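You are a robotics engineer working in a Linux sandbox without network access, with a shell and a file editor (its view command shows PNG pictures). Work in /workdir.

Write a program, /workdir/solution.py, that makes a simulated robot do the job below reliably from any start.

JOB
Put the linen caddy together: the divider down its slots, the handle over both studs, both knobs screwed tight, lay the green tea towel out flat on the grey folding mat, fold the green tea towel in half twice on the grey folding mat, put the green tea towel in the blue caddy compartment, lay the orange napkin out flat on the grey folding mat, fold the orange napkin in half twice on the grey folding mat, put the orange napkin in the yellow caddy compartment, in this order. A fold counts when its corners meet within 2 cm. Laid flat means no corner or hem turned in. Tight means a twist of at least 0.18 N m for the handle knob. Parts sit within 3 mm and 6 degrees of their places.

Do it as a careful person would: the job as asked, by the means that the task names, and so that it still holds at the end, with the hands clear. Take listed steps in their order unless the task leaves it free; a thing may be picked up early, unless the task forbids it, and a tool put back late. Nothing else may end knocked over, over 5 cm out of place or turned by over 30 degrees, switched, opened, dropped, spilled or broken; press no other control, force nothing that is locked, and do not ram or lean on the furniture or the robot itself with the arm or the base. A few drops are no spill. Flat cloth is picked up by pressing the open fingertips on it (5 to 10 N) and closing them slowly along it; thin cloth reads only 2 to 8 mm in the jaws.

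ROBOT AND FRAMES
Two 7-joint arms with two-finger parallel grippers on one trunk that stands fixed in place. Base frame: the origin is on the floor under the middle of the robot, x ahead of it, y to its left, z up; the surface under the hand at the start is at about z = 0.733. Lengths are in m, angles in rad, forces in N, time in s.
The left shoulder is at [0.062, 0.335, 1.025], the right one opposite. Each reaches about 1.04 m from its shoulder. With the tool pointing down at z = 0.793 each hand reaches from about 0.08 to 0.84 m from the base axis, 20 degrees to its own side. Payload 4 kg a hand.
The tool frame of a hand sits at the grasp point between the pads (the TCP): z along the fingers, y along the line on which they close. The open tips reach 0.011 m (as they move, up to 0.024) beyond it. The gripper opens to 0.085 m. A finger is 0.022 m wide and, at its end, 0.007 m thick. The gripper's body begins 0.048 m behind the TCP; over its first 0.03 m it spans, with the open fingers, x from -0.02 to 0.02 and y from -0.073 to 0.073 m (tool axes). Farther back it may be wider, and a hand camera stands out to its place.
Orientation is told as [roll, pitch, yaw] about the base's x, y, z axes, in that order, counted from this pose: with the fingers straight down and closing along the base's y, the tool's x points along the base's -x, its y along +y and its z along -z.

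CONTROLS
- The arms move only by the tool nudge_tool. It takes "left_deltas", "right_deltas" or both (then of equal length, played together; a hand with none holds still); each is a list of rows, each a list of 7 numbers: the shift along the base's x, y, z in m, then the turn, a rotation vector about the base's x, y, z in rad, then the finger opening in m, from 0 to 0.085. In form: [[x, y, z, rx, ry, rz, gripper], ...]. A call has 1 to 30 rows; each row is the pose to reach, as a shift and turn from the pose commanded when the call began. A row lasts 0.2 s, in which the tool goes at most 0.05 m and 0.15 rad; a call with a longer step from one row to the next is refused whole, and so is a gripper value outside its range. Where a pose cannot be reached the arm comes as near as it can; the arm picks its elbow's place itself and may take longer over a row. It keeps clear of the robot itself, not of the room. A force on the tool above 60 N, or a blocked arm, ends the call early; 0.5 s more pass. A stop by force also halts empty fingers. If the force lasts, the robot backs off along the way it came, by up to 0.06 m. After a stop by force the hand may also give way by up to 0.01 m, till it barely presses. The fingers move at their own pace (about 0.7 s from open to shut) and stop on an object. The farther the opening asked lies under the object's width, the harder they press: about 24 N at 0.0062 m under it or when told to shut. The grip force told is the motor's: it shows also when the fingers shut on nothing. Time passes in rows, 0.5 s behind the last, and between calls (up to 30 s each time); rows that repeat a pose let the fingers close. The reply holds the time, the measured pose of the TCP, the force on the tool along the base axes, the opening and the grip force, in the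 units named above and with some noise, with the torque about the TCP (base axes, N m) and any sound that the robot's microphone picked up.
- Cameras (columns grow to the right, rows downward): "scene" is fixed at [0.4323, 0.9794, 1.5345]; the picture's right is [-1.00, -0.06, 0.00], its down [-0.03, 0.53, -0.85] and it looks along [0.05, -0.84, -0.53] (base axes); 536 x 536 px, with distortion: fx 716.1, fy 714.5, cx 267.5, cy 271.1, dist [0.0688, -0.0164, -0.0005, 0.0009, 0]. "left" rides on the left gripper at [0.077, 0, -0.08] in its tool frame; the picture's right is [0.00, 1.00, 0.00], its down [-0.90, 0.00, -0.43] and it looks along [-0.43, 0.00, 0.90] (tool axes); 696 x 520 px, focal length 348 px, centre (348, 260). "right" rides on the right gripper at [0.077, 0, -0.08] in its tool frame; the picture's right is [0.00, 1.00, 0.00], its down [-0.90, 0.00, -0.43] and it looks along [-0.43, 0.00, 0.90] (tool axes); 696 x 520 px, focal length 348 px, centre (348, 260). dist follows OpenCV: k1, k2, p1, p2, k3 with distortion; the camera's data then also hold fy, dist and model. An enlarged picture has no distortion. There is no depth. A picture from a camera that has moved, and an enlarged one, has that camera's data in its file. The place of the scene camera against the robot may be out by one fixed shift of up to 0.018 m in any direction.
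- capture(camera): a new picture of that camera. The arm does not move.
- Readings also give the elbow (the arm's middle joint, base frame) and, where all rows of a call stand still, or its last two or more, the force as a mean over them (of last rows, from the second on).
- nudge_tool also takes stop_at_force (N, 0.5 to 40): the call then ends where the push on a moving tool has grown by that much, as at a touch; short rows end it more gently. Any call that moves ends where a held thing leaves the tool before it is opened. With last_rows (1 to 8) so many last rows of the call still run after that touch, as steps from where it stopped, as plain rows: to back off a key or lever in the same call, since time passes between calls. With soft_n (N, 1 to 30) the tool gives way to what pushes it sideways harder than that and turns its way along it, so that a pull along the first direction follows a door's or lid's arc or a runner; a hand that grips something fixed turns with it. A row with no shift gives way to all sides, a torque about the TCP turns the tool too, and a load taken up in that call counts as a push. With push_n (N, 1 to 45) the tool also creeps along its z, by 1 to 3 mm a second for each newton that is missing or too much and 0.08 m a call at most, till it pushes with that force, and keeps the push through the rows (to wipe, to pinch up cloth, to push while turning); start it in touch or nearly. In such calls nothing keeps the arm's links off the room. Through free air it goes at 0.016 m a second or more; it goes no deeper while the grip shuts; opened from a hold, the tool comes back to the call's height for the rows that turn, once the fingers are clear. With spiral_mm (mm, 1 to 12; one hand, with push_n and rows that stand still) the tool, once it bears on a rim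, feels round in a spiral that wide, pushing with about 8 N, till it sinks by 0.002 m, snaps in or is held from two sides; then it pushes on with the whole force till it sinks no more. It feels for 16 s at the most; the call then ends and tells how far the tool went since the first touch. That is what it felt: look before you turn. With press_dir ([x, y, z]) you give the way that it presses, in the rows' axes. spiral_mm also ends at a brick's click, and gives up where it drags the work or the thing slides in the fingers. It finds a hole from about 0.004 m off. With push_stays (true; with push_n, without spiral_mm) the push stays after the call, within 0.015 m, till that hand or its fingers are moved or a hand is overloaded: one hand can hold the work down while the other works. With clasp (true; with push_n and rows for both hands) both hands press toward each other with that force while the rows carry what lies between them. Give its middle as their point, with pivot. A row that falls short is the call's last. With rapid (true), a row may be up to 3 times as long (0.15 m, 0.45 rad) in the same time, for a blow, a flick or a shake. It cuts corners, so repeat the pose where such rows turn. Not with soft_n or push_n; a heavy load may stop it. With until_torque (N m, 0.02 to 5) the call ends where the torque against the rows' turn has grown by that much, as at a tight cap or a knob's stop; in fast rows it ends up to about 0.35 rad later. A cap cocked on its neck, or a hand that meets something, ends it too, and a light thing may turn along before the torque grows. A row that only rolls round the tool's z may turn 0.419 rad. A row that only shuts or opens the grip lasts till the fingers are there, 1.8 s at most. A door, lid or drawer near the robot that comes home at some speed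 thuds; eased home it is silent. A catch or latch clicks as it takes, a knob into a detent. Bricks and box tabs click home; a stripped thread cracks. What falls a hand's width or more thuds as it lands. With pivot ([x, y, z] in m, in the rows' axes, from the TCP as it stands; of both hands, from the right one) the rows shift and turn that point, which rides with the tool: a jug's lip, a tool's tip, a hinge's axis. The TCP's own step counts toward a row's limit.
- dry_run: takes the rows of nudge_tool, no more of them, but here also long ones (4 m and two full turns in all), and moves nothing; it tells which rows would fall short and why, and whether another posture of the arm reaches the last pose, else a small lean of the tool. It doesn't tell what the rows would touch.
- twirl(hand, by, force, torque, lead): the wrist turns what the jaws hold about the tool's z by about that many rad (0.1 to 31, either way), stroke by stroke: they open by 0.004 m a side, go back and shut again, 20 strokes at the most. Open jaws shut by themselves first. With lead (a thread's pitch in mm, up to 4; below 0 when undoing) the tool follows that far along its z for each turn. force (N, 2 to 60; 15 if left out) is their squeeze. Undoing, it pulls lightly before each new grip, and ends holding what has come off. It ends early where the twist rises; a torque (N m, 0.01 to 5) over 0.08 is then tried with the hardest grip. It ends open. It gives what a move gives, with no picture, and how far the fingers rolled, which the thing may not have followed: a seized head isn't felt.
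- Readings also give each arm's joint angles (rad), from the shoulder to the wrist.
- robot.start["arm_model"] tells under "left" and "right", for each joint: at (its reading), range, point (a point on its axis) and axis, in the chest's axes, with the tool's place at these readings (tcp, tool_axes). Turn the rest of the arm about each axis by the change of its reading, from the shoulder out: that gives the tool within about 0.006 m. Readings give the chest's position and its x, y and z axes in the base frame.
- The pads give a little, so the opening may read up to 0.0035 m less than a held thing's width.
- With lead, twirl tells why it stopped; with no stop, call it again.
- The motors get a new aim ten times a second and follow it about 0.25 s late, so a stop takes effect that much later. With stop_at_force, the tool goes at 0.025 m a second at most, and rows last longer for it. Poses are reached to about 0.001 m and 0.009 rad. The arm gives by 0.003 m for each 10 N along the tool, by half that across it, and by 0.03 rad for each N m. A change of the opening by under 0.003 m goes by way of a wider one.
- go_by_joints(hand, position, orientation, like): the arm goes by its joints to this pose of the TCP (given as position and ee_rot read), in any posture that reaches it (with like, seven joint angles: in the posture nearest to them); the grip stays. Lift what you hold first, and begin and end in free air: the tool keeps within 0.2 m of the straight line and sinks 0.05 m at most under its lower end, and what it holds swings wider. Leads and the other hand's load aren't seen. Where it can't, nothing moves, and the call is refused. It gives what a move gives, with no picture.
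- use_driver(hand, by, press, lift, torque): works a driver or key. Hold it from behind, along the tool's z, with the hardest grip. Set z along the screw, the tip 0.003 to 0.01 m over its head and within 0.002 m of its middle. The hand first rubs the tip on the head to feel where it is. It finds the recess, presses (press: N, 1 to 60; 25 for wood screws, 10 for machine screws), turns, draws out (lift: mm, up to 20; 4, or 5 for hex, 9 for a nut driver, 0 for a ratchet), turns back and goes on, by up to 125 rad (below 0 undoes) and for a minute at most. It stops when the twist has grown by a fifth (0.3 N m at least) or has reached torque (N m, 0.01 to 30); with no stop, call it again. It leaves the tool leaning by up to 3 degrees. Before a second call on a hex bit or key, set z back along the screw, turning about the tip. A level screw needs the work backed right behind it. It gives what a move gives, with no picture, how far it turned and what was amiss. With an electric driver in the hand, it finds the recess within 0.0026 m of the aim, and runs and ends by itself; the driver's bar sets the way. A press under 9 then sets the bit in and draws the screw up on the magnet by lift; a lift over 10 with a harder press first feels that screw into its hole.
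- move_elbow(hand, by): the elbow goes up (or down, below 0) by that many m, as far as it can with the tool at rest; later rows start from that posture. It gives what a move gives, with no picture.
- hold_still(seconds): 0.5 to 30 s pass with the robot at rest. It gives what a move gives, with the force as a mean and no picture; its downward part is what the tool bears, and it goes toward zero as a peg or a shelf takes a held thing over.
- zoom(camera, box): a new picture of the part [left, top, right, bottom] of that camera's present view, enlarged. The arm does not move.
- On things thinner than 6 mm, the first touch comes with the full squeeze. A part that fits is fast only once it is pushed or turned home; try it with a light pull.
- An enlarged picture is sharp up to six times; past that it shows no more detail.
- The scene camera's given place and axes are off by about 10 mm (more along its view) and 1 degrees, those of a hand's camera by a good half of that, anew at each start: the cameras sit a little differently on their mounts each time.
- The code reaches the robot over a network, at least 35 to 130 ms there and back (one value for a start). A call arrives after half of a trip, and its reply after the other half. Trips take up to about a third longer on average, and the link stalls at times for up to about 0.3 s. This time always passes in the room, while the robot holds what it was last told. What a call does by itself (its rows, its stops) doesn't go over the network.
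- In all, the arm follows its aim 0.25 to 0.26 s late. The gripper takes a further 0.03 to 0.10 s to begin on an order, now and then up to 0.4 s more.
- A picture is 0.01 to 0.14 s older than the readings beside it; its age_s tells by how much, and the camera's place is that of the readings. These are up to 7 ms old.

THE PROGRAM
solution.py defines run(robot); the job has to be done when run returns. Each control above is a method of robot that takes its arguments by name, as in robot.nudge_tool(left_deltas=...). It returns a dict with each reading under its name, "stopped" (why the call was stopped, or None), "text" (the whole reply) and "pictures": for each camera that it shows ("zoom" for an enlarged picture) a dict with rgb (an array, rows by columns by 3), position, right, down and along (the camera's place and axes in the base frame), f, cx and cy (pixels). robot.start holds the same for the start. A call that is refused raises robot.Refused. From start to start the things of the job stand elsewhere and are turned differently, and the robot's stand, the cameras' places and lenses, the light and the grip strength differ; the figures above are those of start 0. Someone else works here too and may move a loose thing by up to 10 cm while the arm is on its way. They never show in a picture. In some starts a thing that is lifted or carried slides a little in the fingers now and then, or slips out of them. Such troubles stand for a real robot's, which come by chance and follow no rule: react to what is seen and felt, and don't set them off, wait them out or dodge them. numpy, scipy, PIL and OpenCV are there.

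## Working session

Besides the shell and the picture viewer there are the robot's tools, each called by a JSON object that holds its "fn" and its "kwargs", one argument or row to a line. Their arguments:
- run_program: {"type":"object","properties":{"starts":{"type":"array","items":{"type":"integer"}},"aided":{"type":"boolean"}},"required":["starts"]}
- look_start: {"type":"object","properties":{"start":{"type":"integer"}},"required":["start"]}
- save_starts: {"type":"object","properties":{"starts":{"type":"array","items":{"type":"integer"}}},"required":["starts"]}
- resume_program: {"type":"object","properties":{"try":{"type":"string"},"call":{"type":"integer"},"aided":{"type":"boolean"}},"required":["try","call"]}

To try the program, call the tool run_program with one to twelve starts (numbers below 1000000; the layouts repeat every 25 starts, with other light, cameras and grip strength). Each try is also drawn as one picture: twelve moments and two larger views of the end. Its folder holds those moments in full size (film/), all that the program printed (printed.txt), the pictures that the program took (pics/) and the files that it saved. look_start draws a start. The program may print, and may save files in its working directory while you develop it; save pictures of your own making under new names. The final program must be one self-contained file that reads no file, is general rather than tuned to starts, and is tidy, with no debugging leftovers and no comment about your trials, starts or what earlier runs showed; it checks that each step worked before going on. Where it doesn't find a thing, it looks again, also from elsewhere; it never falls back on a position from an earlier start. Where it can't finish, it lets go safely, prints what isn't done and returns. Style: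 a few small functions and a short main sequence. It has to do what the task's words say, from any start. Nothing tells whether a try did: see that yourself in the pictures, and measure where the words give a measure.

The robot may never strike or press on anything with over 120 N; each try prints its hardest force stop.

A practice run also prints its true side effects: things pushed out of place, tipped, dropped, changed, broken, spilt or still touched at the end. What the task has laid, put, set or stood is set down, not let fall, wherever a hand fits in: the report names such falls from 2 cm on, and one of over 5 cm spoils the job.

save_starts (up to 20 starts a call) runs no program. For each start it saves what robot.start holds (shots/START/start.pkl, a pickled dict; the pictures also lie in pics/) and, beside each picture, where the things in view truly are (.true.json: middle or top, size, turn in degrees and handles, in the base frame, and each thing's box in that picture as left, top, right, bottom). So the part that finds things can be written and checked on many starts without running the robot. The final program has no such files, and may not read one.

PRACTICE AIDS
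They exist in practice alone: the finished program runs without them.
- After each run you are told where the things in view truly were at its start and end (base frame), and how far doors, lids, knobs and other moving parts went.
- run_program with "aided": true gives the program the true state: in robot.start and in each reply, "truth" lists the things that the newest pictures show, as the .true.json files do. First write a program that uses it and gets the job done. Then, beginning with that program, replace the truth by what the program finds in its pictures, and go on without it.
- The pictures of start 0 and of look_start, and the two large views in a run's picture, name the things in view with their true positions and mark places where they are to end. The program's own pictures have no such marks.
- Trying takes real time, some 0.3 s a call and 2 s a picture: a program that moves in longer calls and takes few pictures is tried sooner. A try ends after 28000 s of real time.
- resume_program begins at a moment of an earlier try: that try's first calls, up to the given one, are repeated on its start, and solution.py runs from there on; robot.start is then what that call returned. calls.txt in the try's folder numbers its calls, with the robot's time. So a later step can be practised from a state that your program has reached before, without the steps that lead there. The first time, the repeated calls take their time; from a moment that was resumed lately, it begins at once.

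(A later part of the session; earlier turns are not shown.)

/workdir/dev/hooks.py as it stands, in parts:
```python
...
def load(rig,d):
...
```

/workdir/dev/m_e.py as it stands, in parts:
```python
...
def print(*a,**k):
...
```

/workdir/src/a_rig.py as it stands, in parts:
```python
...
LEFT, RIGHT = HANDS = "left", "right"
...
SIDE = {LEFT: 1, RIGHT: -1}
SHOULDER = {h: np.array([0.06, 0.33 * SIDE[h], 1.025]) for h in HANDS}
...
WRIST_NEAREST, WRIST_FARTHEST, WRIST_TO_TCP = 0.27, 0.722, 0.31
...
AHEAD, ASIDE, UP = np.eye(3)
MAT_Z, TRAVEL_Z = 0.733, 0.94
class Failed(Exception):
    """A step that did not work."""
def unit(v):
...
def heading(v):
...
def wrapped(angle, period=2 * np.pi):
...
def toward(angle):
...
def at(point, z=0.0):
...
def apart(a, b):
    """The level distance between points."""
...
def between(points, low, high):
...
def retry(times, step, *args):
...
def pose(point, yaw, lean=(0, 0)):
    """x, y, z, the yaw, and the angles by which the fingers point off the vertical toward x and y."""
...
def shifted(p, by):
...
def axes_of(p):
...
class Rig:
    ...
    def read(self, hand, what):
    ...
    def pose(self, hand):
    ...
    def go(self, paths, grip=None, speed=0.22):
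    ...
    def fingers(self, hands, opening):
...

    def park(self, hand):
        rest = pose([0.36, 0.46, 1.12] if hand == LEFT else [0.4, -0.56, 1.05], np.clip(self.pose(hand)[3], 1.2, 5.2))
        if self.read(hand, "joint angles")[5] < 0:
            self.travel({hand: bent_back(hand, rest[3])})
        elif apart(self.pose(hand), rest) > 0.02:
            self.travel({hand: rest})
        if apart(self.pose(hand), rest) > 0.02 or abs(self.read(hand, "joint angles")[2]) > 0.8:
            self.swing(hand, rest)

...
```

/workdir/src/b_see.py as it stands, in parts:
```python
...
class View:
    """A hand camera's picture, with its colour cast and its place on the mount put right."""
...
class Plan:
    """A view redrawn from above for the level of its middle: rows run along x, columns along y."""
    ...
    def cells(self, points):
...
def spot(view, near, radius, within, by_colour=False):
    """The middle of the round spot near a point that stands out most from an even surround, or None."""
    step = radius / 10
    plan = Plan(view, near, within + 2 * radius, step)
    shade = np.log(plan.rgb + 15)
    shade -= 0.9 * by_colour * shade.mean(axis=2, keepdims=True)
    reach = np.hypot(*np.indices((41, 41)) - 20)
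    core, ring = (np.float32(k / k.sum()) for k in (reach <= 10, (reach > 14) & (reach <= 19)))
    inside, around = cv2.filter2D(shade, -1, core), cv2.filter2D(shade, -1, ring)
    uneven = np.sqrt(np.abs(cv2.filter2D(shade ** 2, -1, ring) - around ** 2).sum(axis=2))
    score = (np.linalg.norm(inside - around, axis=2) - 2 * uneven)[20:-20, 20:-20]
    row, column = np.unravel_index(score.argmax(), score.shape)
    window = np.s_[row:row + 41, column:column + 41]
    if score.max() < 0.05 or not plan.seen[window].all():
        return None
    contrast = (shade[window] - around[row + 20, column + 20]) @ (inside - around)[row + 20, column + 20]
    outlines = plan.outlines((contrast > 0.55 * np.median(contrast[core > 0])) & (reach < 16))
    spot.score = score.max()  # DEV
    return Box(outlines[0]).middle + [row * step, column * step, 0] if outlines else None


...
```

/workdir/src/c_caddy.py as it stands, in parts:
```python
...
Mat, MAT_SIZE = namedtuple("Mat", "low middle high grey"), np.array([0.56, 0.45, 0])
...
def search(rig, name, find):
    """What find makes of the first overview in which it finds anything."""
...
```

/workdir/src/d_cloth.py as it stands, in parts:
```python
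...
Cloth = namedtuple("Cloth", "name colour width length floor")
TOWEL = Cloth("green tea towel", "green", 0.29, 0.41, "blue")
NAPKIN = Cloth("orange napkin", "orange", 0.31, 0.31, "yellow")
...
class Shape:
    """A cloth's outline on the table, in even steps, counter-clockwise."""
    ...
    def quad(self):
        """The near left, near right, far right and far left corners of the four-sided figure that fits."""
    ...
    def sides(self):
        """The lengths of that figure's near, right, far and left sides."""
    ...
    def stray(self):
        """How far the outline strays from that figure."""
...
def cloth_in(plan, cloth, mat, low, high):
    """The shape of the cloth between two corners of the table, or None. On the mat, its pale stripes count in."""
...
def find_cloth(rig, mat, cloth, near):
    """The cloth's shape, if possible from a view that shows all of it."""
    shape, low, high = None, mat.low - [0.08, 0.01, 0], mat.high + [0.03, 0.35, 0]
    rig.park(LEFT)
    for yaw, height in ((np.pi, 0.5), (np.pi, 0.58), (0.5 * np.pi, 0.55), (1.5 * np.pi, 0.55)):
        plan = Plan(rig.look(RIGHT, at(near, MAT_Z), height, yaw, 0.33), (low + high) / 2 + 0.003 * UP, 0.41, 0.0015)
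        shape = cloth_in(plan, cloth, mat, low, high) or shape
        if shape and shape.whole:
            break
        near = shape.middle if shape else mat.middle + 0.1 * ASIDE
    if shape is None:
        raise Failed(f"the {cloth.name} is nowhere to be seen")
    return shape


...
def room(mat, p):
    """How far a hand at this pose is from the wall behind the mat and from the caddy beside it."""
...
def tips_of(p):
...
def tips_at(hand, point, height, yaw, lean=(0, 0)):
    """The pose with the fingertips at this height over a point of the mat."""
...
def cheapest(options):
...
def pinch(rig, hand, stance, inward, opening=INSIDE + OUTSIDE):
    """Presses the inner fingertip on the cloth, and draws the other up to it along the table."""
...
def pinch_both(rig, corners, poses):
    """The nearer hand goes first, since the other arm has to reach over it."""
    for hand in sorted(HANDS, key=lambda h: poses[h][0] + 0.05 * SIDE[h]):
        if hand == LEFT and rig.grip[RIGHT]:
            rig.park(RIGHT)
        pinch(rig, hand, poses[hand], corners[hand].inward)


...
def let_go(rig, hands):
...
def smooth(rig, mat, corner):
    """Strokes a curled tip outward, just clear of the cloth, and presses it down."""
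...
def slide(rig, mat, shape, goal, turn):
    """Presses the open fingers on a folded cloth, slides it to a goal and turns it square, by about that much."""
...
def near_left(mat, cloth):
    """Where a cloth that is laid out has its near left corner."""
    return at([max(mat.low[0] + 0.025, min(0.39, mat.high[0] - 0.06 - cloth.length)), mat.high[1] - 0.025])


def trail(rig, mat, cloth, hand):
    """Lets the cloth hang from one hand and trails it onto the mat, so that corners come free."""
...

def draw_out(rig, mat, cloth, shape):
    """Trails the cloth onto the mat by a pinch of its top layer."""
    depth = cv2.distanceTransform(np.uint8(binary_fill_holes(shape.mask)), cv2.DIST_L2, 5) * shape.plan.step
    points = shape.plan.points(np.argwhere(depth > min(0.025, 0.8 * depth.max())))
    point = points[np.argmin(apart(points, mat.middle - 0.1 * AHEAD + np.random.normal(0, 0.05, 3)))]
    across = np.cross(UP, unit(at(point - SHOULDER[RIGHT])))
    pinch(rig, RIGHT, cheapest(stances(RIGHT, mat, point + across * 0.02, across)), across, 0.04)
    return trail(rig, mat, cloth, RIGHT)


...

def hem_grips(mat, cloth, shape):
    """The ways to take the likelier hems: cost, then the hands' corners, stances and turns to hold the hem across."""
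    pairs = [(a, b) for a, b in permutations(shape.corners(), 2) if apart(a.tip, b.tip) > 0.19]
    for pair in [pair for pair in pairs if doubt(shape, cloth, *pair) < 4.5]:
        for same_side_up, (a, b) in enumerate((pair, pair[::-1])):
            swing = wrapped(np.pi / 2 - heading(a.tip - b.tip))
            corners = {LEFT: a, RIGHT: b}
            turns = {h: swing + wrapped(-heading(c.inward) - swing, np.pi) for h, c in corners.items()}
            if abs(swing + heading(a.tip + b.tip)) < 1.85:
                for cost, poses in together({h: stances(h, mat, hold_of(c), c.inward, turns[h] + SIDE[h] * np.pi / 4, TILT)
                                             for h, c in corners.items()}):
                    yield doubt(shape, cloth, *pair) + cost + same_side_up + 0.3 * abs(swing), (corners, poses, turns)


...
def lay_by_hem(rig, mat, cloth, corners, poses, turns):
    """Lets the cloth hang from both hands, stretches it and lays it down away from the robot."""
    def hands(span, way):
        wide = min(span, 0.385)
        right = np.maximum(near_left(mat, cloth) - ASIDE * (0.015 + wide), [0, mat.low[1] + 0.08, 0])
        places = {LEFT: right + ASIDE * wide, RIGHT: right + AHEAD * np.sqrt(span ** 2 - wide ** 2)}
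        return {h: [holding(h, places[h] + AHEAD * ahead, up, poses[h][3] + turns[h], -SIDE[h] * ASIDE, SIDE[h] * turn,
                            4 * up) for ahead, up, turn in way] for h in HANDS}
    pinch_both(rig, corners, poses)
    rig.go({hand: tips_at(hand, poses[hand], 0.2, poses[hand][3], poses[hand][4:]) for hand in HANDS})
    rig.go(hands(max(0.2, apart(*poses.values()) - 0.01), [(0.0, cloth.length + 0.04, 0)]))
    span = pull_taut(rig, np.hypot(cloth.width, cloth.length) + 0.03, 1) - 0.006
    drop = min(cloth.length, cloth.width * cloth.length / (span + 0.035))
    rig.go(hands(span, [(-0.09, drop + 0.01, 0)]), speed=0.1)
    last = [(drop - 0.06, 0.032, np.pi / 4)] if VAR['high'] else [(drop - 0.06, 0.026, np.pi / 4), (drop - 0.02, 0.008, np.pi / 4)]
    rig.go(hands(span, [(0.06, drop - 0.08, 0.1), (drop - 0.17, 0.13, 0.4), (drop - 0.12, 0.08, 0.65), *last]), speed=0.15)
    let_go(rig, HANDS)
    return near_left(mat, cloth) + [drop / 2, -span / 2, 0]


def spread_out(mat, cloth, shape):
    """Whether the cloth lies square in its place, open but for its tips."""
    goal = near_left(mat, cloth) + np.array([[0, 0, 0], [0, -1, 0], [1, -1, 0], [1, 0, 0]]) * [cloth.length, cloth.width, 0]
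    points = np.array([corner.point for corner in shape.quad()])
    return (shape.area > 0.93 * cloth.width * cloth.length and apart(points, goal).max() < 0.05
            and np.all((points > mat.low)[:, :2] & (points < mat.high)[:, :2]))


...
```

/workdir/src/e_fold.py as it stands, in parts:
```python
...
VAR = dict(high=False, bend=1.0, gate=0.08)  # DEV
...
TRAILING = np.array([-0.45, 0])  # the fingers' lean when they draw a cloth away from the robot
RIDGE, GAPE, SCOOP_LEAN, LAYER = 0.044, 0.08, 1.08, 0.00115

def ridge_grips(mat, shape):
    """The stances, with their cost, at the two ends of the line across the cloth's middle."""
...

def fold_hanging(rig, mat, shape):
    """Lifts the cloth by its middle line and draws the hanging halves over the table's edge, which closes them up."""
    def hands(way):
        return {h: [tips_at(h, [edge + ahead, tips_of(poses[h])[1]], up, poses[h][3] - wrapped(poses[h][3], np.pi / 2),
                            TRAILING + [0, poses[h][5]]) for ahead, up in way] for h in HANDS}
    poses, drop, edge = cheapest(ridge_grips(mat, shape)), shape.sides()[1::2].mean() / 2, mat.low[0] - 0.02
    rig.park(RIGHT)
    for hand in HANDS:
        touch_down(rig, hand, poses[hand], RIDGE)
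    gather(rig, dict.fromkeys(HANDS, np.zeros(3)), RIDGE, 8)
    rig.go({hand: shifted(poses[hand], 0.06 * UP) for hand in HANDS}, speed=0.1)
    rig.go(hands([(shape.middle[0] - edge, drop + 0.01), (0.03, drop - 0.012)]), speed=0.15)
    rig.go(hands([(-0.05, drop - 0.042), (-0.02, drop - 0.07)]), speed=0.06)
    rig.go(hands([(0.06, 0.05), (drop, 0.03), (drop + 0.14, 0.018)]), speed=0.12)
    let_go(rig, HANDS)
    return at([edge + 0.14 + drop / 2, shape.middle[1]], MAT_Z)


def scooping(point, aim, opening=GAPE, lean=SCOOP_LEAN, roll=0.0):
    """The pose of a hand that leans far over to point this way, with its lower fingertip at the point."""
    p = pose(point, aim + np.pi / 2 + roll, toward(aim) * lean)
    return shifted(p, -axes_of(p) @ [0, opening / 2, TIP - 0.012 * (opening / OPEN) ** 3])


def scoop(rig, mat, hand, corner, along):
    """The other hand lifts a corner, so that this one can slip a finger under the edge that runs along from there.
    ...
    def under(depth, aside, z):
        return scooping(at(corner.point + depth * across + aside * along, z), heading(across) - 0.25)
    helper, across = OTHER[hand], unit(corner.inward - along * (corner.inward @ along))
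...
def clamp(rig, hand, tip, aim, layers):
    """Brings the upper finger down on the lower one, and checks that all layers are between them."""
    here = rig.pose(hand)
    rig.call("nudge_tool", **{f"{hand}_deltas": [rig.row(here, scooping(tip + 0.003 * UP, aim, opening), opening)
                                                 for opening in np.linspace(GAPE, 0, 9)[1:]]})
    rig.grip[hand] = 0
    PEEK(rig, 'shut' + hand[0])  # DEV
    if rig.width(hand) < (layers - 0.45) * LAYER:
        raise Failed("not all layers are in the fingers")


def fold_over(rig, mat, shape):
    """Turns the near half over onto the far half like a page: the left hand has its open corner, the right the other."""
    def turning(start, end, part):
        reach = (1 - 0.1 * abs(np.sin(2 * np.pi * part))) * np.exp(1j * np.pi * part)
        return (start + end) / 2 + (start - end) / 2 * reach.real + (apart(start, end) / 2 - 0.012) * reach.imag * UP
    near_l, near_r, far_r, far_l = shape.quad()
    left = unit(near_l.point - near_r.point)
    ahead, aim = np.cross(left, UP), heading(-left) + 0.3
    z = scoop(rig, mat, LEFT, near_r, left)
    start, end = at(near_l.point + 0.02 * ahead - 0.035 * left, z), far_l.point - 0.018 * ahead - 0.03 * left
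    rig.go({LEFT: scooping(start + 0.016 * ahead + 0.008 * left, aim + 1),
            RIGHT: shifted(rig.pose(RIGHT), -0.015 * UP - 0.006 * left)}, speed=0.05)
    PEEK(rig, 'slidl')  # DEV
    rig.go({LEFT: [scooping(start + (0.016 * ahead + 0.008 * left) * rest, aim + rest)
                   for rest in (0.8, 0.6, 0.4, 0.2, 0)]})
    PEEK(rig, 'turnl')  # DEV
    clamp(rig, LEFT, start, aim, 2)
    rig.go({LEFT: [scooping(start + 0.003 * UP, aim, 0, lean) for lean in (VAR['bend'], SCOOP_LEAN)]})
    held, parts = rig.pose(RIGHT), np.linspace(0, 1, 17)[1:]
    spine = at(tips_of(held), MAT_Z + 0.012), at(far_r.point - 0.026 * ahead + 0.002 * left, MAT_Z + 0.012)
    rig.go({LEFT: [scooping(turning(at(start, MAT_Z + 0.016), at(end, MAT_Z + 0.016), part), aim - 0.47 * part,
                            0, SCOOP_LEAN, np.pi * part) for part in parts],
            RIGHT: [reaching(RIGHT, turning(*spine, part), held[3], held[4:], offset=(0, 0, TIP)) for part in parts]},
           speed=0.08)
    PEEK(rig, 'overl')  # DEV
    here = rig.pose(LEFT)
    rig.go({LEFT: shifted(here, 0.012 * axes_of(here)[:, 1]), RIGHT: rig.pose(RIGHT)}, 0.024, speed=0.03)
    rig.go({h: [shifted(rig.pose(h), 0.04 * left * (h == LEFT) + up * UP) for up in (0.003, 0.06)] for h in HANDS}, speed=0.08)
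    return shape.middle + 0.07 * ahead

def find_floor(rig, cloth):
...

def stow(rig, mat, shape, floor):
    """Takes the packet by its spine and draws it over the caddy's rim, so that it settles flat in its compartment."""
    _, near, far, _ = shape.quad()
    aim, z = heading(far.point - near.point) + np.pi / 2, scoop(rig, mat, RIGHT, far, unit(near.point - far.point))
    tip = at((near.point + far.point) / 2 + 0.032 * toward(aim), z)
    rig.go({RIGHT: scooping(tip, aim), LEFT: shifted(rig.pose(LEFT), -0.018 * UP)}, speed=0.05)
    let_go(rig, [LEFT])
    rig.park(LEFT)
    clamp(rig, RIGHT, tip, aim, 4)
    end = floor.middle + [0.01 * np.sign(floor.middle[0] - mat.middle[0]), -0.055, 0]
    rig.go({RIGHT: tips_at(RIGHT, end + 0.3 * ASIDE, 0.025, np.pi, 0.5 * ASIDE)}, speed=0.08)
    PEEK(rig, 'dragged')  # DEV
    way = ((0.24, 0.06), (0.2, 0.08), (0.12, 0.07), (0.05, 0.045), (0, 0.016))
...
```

```bash
cd /workdir && grep -h -o "STOP:stopped in row .*" runs/*/log.txt | sed 's/{.*//; s/[0-9.]\+/N/g' | sort | uniq -c | sort -rn | head; for f in $(grep -l "left the" runs/*/log.txt); do a=$(grep -n "assembled" $f | head -1 | cut -d: -f1); grep -n "left the" $f | while read l; do echo "$f asm=$a $(echo $l | cut -c1-14) $(echo $l | grep -o '| [LR] p\[[^]]*\]' | tr '\n' ' ') $(echo $l | grep -o 'row [0-9]* of [0-9]*')"; done; done | sed 's/runs.//; s/.log.txt//' | head -50
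```

```text
   1807 STOP:stopped in row N (right hand): the force on the tool changed by as much as was asked; the commanded pose now lies on the row's line,as far along as the tool got 
    607 STOP:stopped in row N (left hand): the force on the tool changed by as much as was asked; the commanded pose now lies on the row's line,as far along as the tool got 
     33 STOP:stopped in row N (right hand): the held thing left the tool; the commanded pose is now the measured one 
     26 STOP:stopped in row N (right hand): it sank and bears again,or is held from two sides; the commanded pose is now the measured one 
     16 STOP:stopped in row N (left hand): the held thing left the tool; the commanded pose is now the measured one 
      9 STOP:stopped in row N (right hand): the force on the tool passed its limit at N N (the readings are from after the stop); the commanded pose is now the measured one 
      3 STOP:stopped in row N (left hand): the arm was blocked (hand on something outside); the commanded pose is now the measured one 
      1 STOP:stopped in row N (right hand): the arm was blocked (hand on the other arm); the commanded pose is now the measured one 
      1 STOP:stopped in row N (right hand): the arm was blocked (hand on something outside); the commanded pose is now the measured one 
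      1 STOP:stopped in row N (left hand): the arm was blocked; the commanded pose is now the measured one 
005_start3 asm=59 53:48 t=72.7 ( | R p[0.6296,-0.3667,0.8167]  
010_start0 asm= 22:18 t=204.1  | L p[0.3496,-0.0193,0.7833] | R p[0.3489,-0.2596,0.7783]  
013_start0 asm= 50:46 t=308.8  | R p[0.5969,-0.2919,0.79]  
013_start0 asm= 61:56 t=323.0  | L p[0.6282,-0.041,0.7903]  
016_start5 asm=42 121:107 t=225. | L p[0.385,0.0052,0.8038] | R p[0.383,-0.2647,0.7995]  
031_start1 asm= 311:308 t=482. | R p[0.6881,-0.192,0.8186]  
036_start20 asm= 40:39 t=73.0 ( | R p[0.5066,-0.5973,0.9255]  
036_start3 asm= 41:40 t=73.3 ( | R p[0.6085,-0.2541,0.9618]  
037_start20 asm=108 42:41 t=76.4 ( | R p[0.5087,-0.5937,0.9265]  
037_start20 asm=108 260:258 t=496. | L p[0.5616,-0.0396,0.8221] | R p[0.636,-0.3194,0.8325]  
040_start1 asm=241 249:247 t=401. | R p[0.693,-0.2659,0.7792]  
040_start13 asm=99 184:182 t=381. | L p[0.7355,0.0004,0.8014] | R p[0.7092,-0.3336,0.8375]  
040_start3 asm=173 44:43 t=82.9 ( | R p[0.5602,-0.5442,0.9271]  
049_start11 asm= 17:17 t=766.9  | L p[0.4666,-0.0953,0.825] | R p[0.4645,-0.3744,0.831]  
051_start11 asm= 17:17 t=479.7  | L p[0.6456,-0.109,0.7962] | R p[0.6416,-0.344,0.7889]  
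062_start11 asm= 16:16 t=757.1  | L p[0.4072,-0.0997,0.7635] | R p[0.4029,-0.3739,0.7677]  
065_start11 asm= 16:16 t=473.7  | L p[0.3451,-0.1106,0.7747] | R p[0.3454,-0.3517,0.7801]  
071_start11 asm= 12:12 t=473.8  | L p[0.6752,-0.101,0.772] | R p[0.6776,-0.3504,0.7772]  
079_start0 asm=126 195:193 t=406. | L p[0.4635,0.0106,0.8238] | R p[0.6542,-0.253,0.8227]  
079_start0 asm=126 210:208 t=443. | R p[0.5274,-0.174,0.812]  
079_start0 asm=126 341:339 t=753. | L p[0.6896,0.0048,0.7878] | R p[0.6874,-0.2696,0.7873]  
079_start0 asm=126 376:374 t=807. | R p[0.4054,-0.0631,0.8362]  
079_start0 asm=126 477:475 t=955. | R p[0.401,-0.0656,0.8245]  
079_start1 asm=141 58:57 t=116.8  | R p[0.7375,-0.3594,0.9618]  
079_start1 asm=141 169:167 t=308. | R p[0.423,0.2323,1.2514]  
079_start13 asm=95 122:120 t=246. | L p[0.486,0.0243,0.8344] | R p[0.6709,-0.2935,0.8166]  
079_start13 asm=95 226:224 t=491. | L p[0.6043,0.018,0.9054] | R p[0.6072,-0.2422,0.9029]  
079_start18 asm=96 950:948 t=2215 | L p[0.5544,-0.0398,0.8548] | R p[0.5547,-0.3183,0.854]  
079_start2 asm=98 379:377 t=818. | R p[0.5391,-0.1233,0.8136]  
079_start2 asm=98 513:511 t=1134 | L p[0.3918,0.0043,1.134] | R p[0.4488,-0.1827,1.1321]  
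079_start20 asm=110 79:78 t=145.8  | R p[0.4973,-0.6289,0.961]  
079_start3 asm=93 281:279 t=643. | L p[0.6587,0.0005,0.7975] | R p[0.6568,-0.2867,0.795]  
079_start4 asm=97 397:395 t=902. | L p[0.3908,0.0668,1.0993] | R p[0.3884,-0.2647,1.0965]  
079_start4 asm=97 399:397 t=906. | L p[0.4772,0.0239,0.9269] | R p[0.4754,-0.2972,0.9318]  
079_start5 asm=93 120:118 t=226. | L p[0.4898,0.0521,0.8113] | R p[0.6468,-0.264,0.8066]  
079_start6 asm=95 702:700 t=1629 | L p[0.4652,-0.0021,1.0516] | R p[0.4923,-0.2177,1.0542]  
079_start6 asm=95 756:754 t=1757 | R p[0.6105,-0.2057,0.9037]  
079_start6 asm=95 827:825 t=1925 | L p[0.3975,0.0131,1.0658] | R p[0.3947,-0.2205,1.0656]  
079_start6 asm=95 1166:1164 t=26 | L p[0.5748,0.0065,0.8148] | R p[0.5752,-0.3066,0.815]  
079_start6 asm=95 1259:1257 t=28 | R p[0.7936,-0.3238,0.7786]  
079_start7 asm=85 178:176 t=382. | L p[0.6647,-0.0091,0.8013] | R p[0.6722,-0.2499,0.8247]  
079_start7 asm=85 197:195 t=429. | L p[0.4103,-0.1476,0.8413] | R p[0.5825,-0.2729,0.8438]  
079_start7 asm=85 253:251 t=573. | L p[0.6804,0.0014,0.8236] | R p[0.689,-0.2678,0.8369]  
079_start7 asm=85 305:303 t=701. | L p[0.4656,-0.0361,0.806] | R p[0.581,-0.2783,0.8019]  
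079_start9 asm=89 320:318 t=730. | L p[0.3672,-0.077,1.1888] | R p[0.3655,-0.4453,1.1873]  
079_start9 asm=89 571:569 t=1375 | L p[0.3555,-0.1029,0.8111] | R p[0.3718,-0.3107,0.811]  
080_start11 asm= 40:40 t=539.4  | L p[0.4767,-0.1497,0.76] | R p[0.4644,-0.3137,0.7607]  
081_start11 asm= 13:13 t=476.3  | L p[0.5099,-0.1011,0.7592] | R p[0.5114,-0.3572,0.7612]  
084_start11 asm= 20:20 t=559.7  | L p[0.4757,-0.1475,0.7583] | R p[0.4681,-0.3145,0.7615]  
```

```bash
cd /workdir && cat dev/t_acc.py; cat > dev/t_off.py <<'E'
import sys,glob,pickle,numpy as np
src=''.join(open(f).read() for f in sorted(glob.glob('/workdir/src/[a-y]_*.py'))); exec(src)
R={TOWEL.name:[],NAPKIN.name:[]}
for d in sorted(glob.glob(f'/workdir/runs/{sys.argv[1]}_start*')):
    m=pickle.load(open(d+'/state.pkl','rb'))[3]; mat=Mat(**m)
    for f in sorted(glob.glob(d+'/s[0-9]*.pkl')):
        s=pickle.load(open(f,'rb')); cloth=Cloth(*s['cloth'])
        if not s['truth'] or s['truth']['lies_open']<0.95: continue
        sh=Shape(s['outline']); P=np.array([c.point for c in sh.quad()])
        if abs(sh.sides()[1]-cloth.length)>0.03: continue
        R[cloth.name].append(np.r_[(P-near_left(mat,cloth))[:,:2].ravel(),sh.sides(),sh.area/cloth.width/cloth.length]*1000)
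np.set_printoptions(precision=0,suppress=True,linewidth=200)
for k,v in R.items(): print(k,len(v)); print(np.percentile(v,[5,25,50,75,95],axis=0))
E
python dev/t_off.py 079
```

```text
import sys,glob,pickle; sys.path.insert(0,'/workdir')
from solution import *
mm=lambda v:' '.join(f'{int(round(x*1000)):d}' for x in np.ravel(v))
for d in sorted(glob.glob(f'runs/{sys.argv[1]}_start*'),key=lambda s:int(s.split('start')[1])):
    m=pickle.load(open(d+'/state.pkl','rb'))[3]; last=None
    for f in sorted(glob.glob(d+'/s[0-9]*.pkl')):
        r=pickle.load(open(f,'rb')); t=r['truth']
        if t and t['lies_open']>float(sys.argv[2]):
            T=np.array(t['own_corners'])
            if last is not None and np.abs(T-last).max()<0.004: continue
            last=T; s=Shape(r['outline']); q=s.quad(); c=Cloth(*r['cloth']); P=np.array([k.point for k in q])
            T=T[[np.argmin(apart(T,p)) for p in P]]
            print(d[-2:],f[-6:-4],c.colour[0],int(t['lies_open']*100),'a',round(s.area/c.width/c.length*100),'st',mm(s.stray()),'tip',mm([(k.tip-k.point)@k.inward for k in q]),'| tru',mm([(a-k.point)@k.inward for a,k in zip(T,q)]),'| in',mm(min((P-m['low'])[:,:2].min(),(m['high']-P)[:,:2].min())),'rot',round(np.degrees(heading(P[3]-P[0]))))
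green tea towel 149
[[ -42.  -26.  -55. -315.  356. -298.  369.  -10.  281.  401.  281.  402.  955.]
 [ -28.    2.  -36. -287.  370. -288.  377.    1.  285.  407.  288.  406.  977.]
 [  -4.   14.   -7. -274.  404. -285.  405.    4.  288.  408.  289.  409.  983.]
 [  20.   21.   11. -266.  420. -275.  427.   11.  289.  410.  290.  411.  987.]
 [  32.   47.   31. -232.  436. -262.  438.   27.  292.  412.  291.  413.  996.]]
orange napkin 59
[[ -85.  -95.  -73. -391.  236. -332.  219.  -23.  301.  306.  307.  300.  967.]
 [ -66.  -35.  -53. -344.  258. -321.  234.  -13.  305.  308.  309.  304.  976.]
 [ -37.   -9.  -24. -321.  286. -304.  273.    7.  307.  309.  310.  308.  985.]
 [ -15.   22.    3. -287.  304. -299.  291.   12.  310.  310.  313.  310.  991.]
 [   9.   48.   22. -256.  329. -276.  320.   32.  313.  312.  318.  312.  998.]]
```

```bash
cd /workdir && cat > dev/t_stow.py <<'E'
import sys,glob,pickle,numpy as np
src=''.join(open(f).read() for f in sorted(glob.glob('/workdir/src/[a-y]_*.py'))); exec(src)
def wr(h,p): return np.linalg.norm(p[:3] - WRIST_TO_TCP * axes_of(p)[:, 2] - SHOULDER[h])
for lean,sl in ((0.98,0),(0.98,0.25),(1.08,0.25)):
  print(lean,sl)
  for cx,cy in ((.5,-.185),(.5,-.285),(.55,-.185),(.55,-.285),(.6,-.185),(.65,-.185)):
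    mid=at([cx,cy],MAT_Z); mat=Mat(mid-MAT_SIZE/2,mid,mid+MAT_SIZE/2,0); s=''
    for x in (.44,.47,.5):
      for L,W in ((.205,.145),(.155,.155)):
        far=at([x+L/2,mat.high[1]-0.015-W]); z=MAT_Z+.005
        ps=[scooping(at(far+d*ASIDE-a*AHEAD,z),np.pi/2-k,o,lean) for d,a,k,o in ((-.03,.13,sl,.08),(-.015,.085,sl,.08),(.05,.085,sl,.08),(.045,.1,sl,.08),(.032,L/2,0,.08),(.032,L/2,0,0))]
        h=tips_at(LEFT,far+.026*ASIDE,0,np.pi)
        s+=f' | {min(room(mat,p) for p in ps)*1000:3.0f} {min(wr(RIGHT,p) for p in ps)*1000:3.0f} {np.hypot(*h[4:]):.2f}'
    print(cx,cy,s)
E
python dev/t_stow.py
```

```text
0.98 0
0.5 -0.185  |  23 366 0.00 |  20 344 0.00 |   9 395 0.00 |   2 373 0.00 |   0 424 0.00 |  -8 402 0.00
0.5 -0.285  |  23 397 0.00 |  20 379 0.00 |   9 423 0.04 |   2 405 0.02 |   0 451 0.12 |  -8 432 0.08
0.55 -0.185  |  55 366 0.00 |  59 344 0.00 |  34 395 0.00 |  34 373 0.00 |  18 424 0.00 |  13 402 0.00
0.55 -0.285  |  55 397 0.00 |  59 379 0.00 |  34 423 0.04 |  34 405 0.02 |  18 451 0.12 |  13 432 0.08
0.6 -0.185  |  95 366 0.00 |  95 344 0.00 |  70 395 0.00 |  76 373 0.00 |  47 424 0.00 |  50 402 0.00
0.65 -0.185  |  98 366 0.00 |  95 344 0.00 |  98 395 0.00 |  95 373 0.00 |  87 424 0.00 |  94 402 0.00
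0.98 0.25
0.5 -0.185  |  25 306 0.00 |  20 285 0.00 |   9 335 0.00 |   2 313 0.00 |   0 364 0.00 |  -8 342 0.00
0.5 -0.285  |  25 340 0.00 |  20 320 0.00 |   9 366 0.04 |   2 348 0.02 |   0 393 0.12 |  -8 375 0.08
0.55 -0.185  |  63 306 0.00 |  59 285 0.00 |  39 335 0.00 |  34 313 0.00 |  19 364 0.00 |  13 342 0.00
0.55 -0.285  |  63 340 0.00 |  59 320 0.00 |  39 366 0.04 |  34 348 0.02 |  19 393 0.12 |  13 375 0.08
0.6 -0.185  |  98 306 0.00 |  95 285 0.00 |  80 335 0.00 |  76 313 0.00 |  55 364 0.00 |  50 342 0.00
0.65 -0.185  |  98 306 0.00 |  95 285 0.00 |  98 335 0.00 |  95 313 0.00 |  98 364 0.00 |  94 342 0.00
1.08 0.25
0.5 -0.185  |   5 313 0.00 |   0 293 0.00 | -16 341 0.00 | -23 320 0.00 | -29 369 0.00 | -38 348 0.00
0.5 -0.285  |   5 347 0.00 |   0 328 0.00 | -16 375 0.04 | -23 355 0.02 | -29 402 0.12 | -38 382 0.08
0.55 -0.185  |  49 313 0.00 |  46 293 0.00 |  22 341 0.00 |  18 320 0.00 |  -2 369 0.00 |  -8 348 0.00
0.55 -0.285  |  49 347 0.00 |  46 328 0.00 |  22 375 0.04 |  18 355 0.02 |  -2 402 0.12 |  -8 382 0.08
0.6 -0.185  |  66 313 0.00 |  63 293 0.00 |  66 341 0.00 |  63 320 0.00 |  40 369 0.00 |  36 348 0.00
0.65 -0.185  |  66 313 0.00 |  63 293 0.00 |  66 341 0.00 |  63 320 0.00 |  66 369 0.00 |  63 348 0.00
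```

```bash
cd /workdir && cp -r src dev/src_097 && python - <<'E'
import re
def sub(path, old, new, n=1):
    s=open(path).read(); assert s.count(old)>=1,(path,old); open(path,'w').write(s.replace(old,new) if n==0 else s.replace(old,new,n))
A,B,C,D,F=[f'src/{x}.py' for x in ('a_rig','b_see','c_caddy','d_cloth','e_fold')]
sub(B,"    spot.score = score.max()  # DEV\n","")
sub(A,'''        if apart(self.pose(hand), rest) > 0.02 or abs(self.read(hand, "joint angles")[2]) > 0.8:
''','''        if apart(self.pose(hand), rest) > 0.02 or self.twisted(hand):
''')
sub(A,'''    def park(self, hand):
''','''    def twisted(self, hand):
        return abs(self.read(hand, "joint angles")[2]) > 1.0

    def park(self, hand):
''')
sub(D,'''    rig.park(LEFT)
    for yaw, height in''','''    for hand in HANDS[:1 + rig.twisted(RIGHT)]:
        rig.park(hand)
    for yaw, height in''')
sub(D,"mat.high[1] - 0.025])","mat.high[1] - 0.04])")
sub(D,'''    point = points[np.argmin(apart(points, mat.middle - 0.1 * AHEAD + np.random.normal(0, 0.05, 3)))]
''','''    handy = at([0.45, mat.middle[1]]) + np.random.normal(0, 0.06, 3)
    point = points[np.argmin(apart(points, handy) - 1.2 * apart(points, shape.middle) * (points[:, 1] < mat.high[1]))]
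''')
sub(D,'''    last = [(drop - 0.06, 0.032, np.pi / 4)] if VAR['high'] else [(drop - 0.06, 0.026, np.pi / 4), (drop - 0.02, 0.008, np.pi / 4)]
    rig.go(hands(span, [(0.06, drop - 0.08, 0.1), (drop - 0.17, 0.13, 0.4), (drop - 0.12, 0.08, 0.65), *last]), speed=0.15)
''','''    rig.go(hands(span, [(0.06, drop - 0.08, 0.1), (drop - 0.17, 0.13, 0.4), (drop - 0.12, 0.08, 0.65),
                        (drop - 0.06, 0.026, np.pi / 4), (drop - 0.02, 0.008, np.pi / 4)]), speed=0.15)
''')
s=open(D).read(); s=s[:s.index('def spread_out')]+'''def measures(shape, deep, wide, within):
    """Whether the shape is a rectangle of this size, roughly square to the robot."""
    return np.abs(shape.sides() - [wide, deep] * 2).max() < within and shape.stray() < within


def lies_flat(mat, cloth, shape):
    points = np.array([corner.point for corner in shape.quad()])
    return (shape.area > 0.96 * cloth.width * cloth.length and measures(shape, cloth.length, cloth.width, 0.014)
            and between(points, mat.low - 0.005, mat.high + 0.005).all() and any(ridge_grips(mat, shape)))


def lay_flat(rig, mat, cloth):
    """Each laying frees the corners that hang lowest, and the next one takes the cloth by these."""
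    near, shares, strokes, mishaps = mat.middle + 0.2 * ASIDE, [], 0, 0
    for _ in range(24):
        shape = find_cloth(rig, mat, cloth, near)
        near, share = shape.middle, shape.area / (cloth.width * cloth.length)
        curled = [corner for corner in shape.quad() if (corner.tip - corner.point) @ corner.inward > 0.013]
        if lies_flat(mat, cloth, shape) and not curled:
            return shape
        try:
            strokes = strokes + 1 if share > 0.93 and curled and strokes < 2 else 0
            if strokes:
                for corner in curled:
                    smooth(rig, mat, corner)
                continue
            stuck = len(shares) > 1 and max(share, shares[-1]) < min(shares[-2] + 0.03, 0.85)
            ways = list(hem_grips(mat, cloth, shape, mishaps)) if share > 0.3 and near[1] < mat.high[1] and not stuck else []
            shares = [*shares, share] if ways else []
            near = lay_by_hem(rig, mat, cloth, *cheapest(ways)) if ways else draw_out(rig, mat, cloth, shape)
            mishaps = 0
        except Failed as trouble:
            mishaps += 1
            recover(rig, mat, cloth, trouble)
    raise Failed(f"the {cloth.name} does not come to lie flat")
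'''
open(D,'w').write(s)
sub(D,'''def hem_grips(mat, cloth, shape):
    """The ways to take the likelier hems: cost, then the hands' corners, stances and turns to hold the hem across."""
''','''def hem_grips(mat, cloth, shape, mishaps):
    """The ways to take the likelier hems: cost, then the hands' corners, stances and turns to hold the hem across.

    After mishaps the costs are blurred, so that another way gets its turn.
    """
''')
sub(D,'''            if abs(swing + heading(a.tip + b.tip)) < 1.85:
''','''            blur = np.random.normal(0, 0.1 + 0.6 * mishaps)
            if abs(swing + heading(a.tip + b.tip)) < 1.85:
''')
sub(D,"+ same_side_up + 0.3 * abs(swing), (","+ same_side_up + 0.3 * abs(swing) + blur, (")
sub(D,'''def draw_out(rig''','''def recover(rig, mat, cloth, trouble):
    print(f"Trying again: {trouble}.")
    retry(3, set_down, rig, mat, cloth)


def draw_out(rig''')
# ---- folding
s=open(F).read()
s=re.sub(r'.*# DEV\n','',s)
s=s.replace("RIDGE, GAPE, SCOOP_LEAN, LAYER = 0.044, 0.08, 1.08, 0.00115","RIDGE, GAPE, LAYER = 0.044, 0.08, 0.00115  # openings to pinch a ridge and to scoop; one layer in the fingers\nSCOOP_LEAN = {LEFT: 1.08, RIGHT: 1.0}")
s=s.replace('''tips_at(h, [edge + ahead, tips_of(poses[h])[1]], up, poses[h][3] - wrapped(poses[h][3], np.pi / 2),
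                            TRAILING + [0, poses[h][5]])''','''tips_at(h, [edge + ahead, line + SIDE[h] * span / 2], up, poses[h][3] - wrapped(poses[h][3], np.pi / 2),
                            TRAILING + [0, poses[h][5]])''')
s=s.replace('''    rig.park(RIGHT)
    for hand in HANDS:
        touch_down''','''    line, span = near_left(mat, cloth)[1] - cloth.width / 2, apart(*map(tips_of, poses.values()))
    rig.park(RIGHT)
    for hand in HANDS:
        touch_down''')
s=s.replace("def fold_hanging(rig, mat, shape)","def fold_hanging(rig, mat, cloth, shape)").replace("drop / 2, shape.middle[1]], MAT_Z)","drop / 2, line])")
s=s.replace("def fold_over(rig, mat, shape)","def fold_over(rig, mat, cloth, shape)")
s=s.replace("def scooping(point, aim, opening=GAPE, lean=SCOOP_LEAN, roll=0.0)","def scooping(hand, point, aim, opening=GAPE, roll=0.0, rise=0.0)").replace("toward(aim) * lean)","toward(aim) * (SCOOP_LEAN[hand] - rise))")
s=s.replace("scooping(at(corner","scooping(hand, at(corner").replace("scooping(tip + 0.003","scooping(hand, tip + 0.003").replace("scooping(start","scooping(LEFT, start").replace("scooping(turning","scooping(LEFT, turning").replace("scooping(tip, aim)","scooping(RIGHT, tip, aim)")
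s=s.replace("aim, 0, lean) for lean in (VAR['bend'], SCOOP_LEAN)]})","aim, 0, rise=rise) for rise in (0.8, 0)]})  # uncurls the tip").replace("0, SCOOP_LEAN, np.pi * part","0, np.pi * part")
s=s.replace('''def scooping(''','''def turn_sideways(rig, mat, cloth, shape):
    return slide(rig, mat, shape, at([0.385 + cloth.width / 2, mat.high[1] - 0.02 - cloth.length / 4]), -np.pi / 2)


def turn_back(rig, mat, cloth, shape):
    return slide(rig, mat, shape, at([max(0.44, mat.low[0] + 0.12), mat.high[1] - 0.015 - cloth.width / 4]), np.pi / 2)


def scooping(''')
s=s[:s.index('def stow')]+'''def over_floor(mat, floor, aside):
    """A point of a compartment that keeps the hand a little farther from the handle."""
    return floor.middle + [0.012 * np.sign(floor.middle[0] - mat.middle[0]), aside, 0]


def stow(rig, mat, cloth, shape):
    """Takes the packet by its spine and draws it over the caddy's rim, so that it settles flat in its compartment."""
    _, near, far, _ = shape.quad()
    end = over_floor(mat, find_floor(rig, cloth), -0.055)
    aim, z = heading(far.point - near.point) + np.pi / 2, scoop(rig, mat, RIGHT, far, unit(near.point - far.point))
    tip = at((near.point + far.point) / 2 + 0.032 * toward(aim), z)
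    rig.go({RIGHT: scooping(RIGHT, tip, aim), LEFT: shifted(rig.pose(LEFT), -0.018 * UP)}, speed=0.05)
    let_go(rig, [LEFT])
    rig.park(LEFT)
    clamp(rig, RIGHT, tip, aim, 4)
    run = at(end + 0.3 * ASIDE - tip)
    trails = [(part, np.pi / 2 + share * (heading(-run) - np.pi / 2)) for part, share in ((0.35, 0.7), (1, 0.9))]
    rig.go({RIGHT: [tips_at(RIGHT, tip + run * part, 0.01 + 0.015 * part, way + np.pi / 2, (1 - part / 2) * toward(way))
                    for part, way in trails]}, speed=0.08)
    way = ((0.24, 0.06), (0.2, 0.08), (0.12, 0.07), (0.05, 0.045), (0, 0.016))
    rig.go({RIGHT: [tips_at(RIGHT, end + ASIDE * back, up, np.pi) for back, up in way]}, speed=0.1)
    rig.fingers([RIGHT], 0.03)
    rig.go({RIGHT: shifted(rig.pose(RIGHT), 0.1 * UP)})
    return end


def take_out(rig, mat, cloth, floor):
    pinch(rig, RIGHT, tips_at(RIGHT, over_floor(mat, floor, 0.04), 0, np.pi), ASIDE, 0.036)
    return trail(rig, mat, cloth, RIGHT)
'''
open(F,'w').write(s)
E
grep -n "def slide" -A12 src/d_cloth.py | tail -4; ls runs/079_start*/c*.pkl | wc -l; ls runs/079_start*/v*IN*.png runs/093_start11/v*end*
```

```text
223-    return goal
224-
225-
226-# ---------------------------------------------------------------- laying a cloth out flat
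35
runs/079_start13/v18_IN_m21.png
runs/079_start13/v30_IN_m45.png
runs/079_start18/v16_IN_m42.png
runs/079_start18/v26_IN_m20.png
runs/079_start18/v52_IN_m30.png
runs/079_start2/v40_IN_m26.png
runs/079_start2/v53_IN_m25.png
runs/079_start20/v37_IN_m33.png
runs/079_start20/v49_IN_m61.png
runs/079_start20/v58_IN_m13.png
runs/079_start4/v11_IN_m23.png
runs/079_start4/v55_IN_m33.png
runs/079_start6/v16_IN_m23.png
runs/079_start6/v38_IN_m31.png
runs/079_start9/v14_IN_m47.png
runs/093_start11/v24_end.png
```

```bash
cd /workdir && cat dev/mont.py; cat dev/last.sh; cat > dev/t_in.py <<'E'
import sys,glob,pickle,numpy as np,re
src=''.join(open(f).read() for f in sorted(glob.glob('/workdir/src/[a-y]_*.py'))); exec(src)
ims=[]
for f in sorted(glob.glob('/workdir/runs/079_start*/v*IN*.png')):
    d=f.rsplit('/',1)[0]; k=re.search(r'v(\d+)_',f).group(1); c=pickle.load(open(f'{d}/c{k}.pkl','rb')); mat=Mat(**pickle.load(open(d+'/state.pkl','rb'))[3])
    cloth=Cloth(*c['cloth']); v=View(c['pic'],c['mount'],c['gains']); pl=Plan(v,c['point'],0.15,0.001)
    s=cloth_in(pl,cloth,mat,c['point']-0.14,c['point']+0.14); im=np.ascontiguousarray(np.uint8(pl.rgb.clip(0,255))); im[pl.cells(s.outline)]=(255,0,255)
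    print(d[-2:],f[-11:-4],cloth.colour,np.round(s.sides()*1000),round(s.stray()*1000)); ims.append(im[:300,:300,::-1])
cv2.imwrite('view/a.png',cv2.resize(np.vstack([np.hstack(ims[i:i+5]) for i in (0,5,10)]),None,fx=.8,fy=.8,interpolation=cv2.INTER_AREA))
E
python dev/t_in.py
```

```text
#!/usr/bin/env python3
"""mont.py out cols width files..."""
import sys, cv2, numpy as np, os
def mont(files, cols, w, label=True):
    ims=[]
    for f in files:
        im=cv2.imread(f) if isinstance(f,str) else f
        h=int(round(im.shape[0]*w/im.shape[1]))
        im=cv2.resize(im,(w,h),interpolation=cv2.INTER_AREA if w<im.shape[1] else cv2.INTER_CUBIC)
        if label and isinstance(f,str):
            t='/'.join(p for p in f.split('/')[-3:] if p not in('pics','runs'))[:-4].replace('_start','s').replace('__','_').replace('0.','.')
            cv2.putText(im,t,(3,13),0,0.42,(0,0,0),3); cv2.putText(im,t,(3,13),0,0.42,(0,255,255),1)
        ims.append(im)
    H=max(i.shape[0] for i in ims)
    ims=[np.pad(i,((0,H-i.shape[0]),(0,0),(0,0))) for i in ims]
    while len(ims)%cols: ims.append(np.zeros_like(ims[0]))
    return np.vstack([np.hstack(ims[r:r+cols]) for r in range(0,len(ims),cols)])
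if __name__=='__main__':
    cv2.imwrite(sys.argv[1],mont(sys.argv[4:],int(sys.argv[2]),int(sys.argv[3])))
#!/bin/bash
# last.sh n cols width : prints and montages the newest n runs
cd /workdir; rm -f view/a.png
ds=$(ls -dt runs/* | head -${1:-1} | sort -V)
for d in $ds; do echo $d; sed "s/, /,/g; s/  */ /g" $d/printed.txt | cut -c1-${W:-260}; done
f=$(for d in $ds; do ls $d/v*.png 2>/dev/null; done)
[ -n "$f" ] && dev/mont.py view/a.png ${2:-4} ${3:-420} $f
date
13 _IN_m21 green [134. 199. 132. 207.] 6
13 _IN_m45 green [154. 201. 130. 224.] 11
18 _IN_m42 green [161. 180. 140. 222.] 11
18 _IN_m20 green [159. 194. 135. 206.] 12
18 _IN_m30 orange [207. 138. 148. 182.] 42
t2 _IN_m26 green [135. 188. 118. 198.] 14
t2 _IN_m25 orange [132. 238. 145. 235.] 120
20 _IN_m33 green [162. 192. 131. 201.] 8
20 _IN_m61 orange [203. 207. 157. 182.] 48
20 _IN_m13 orange [153. 230.  80. 250.] 118
t4 _IN_m23 green [137. 186. 133. 220.] 14
t4 _IN_m33 orange [205. 157. 130. 170.] 18
t6 _IN_m23 green [147. 189. 124. 197.] 12
t6 _IN_m31 green [150. 200. 124. 186.] 11
t9 _IN_m47 green [161. 176. 138. 120.] 56
```

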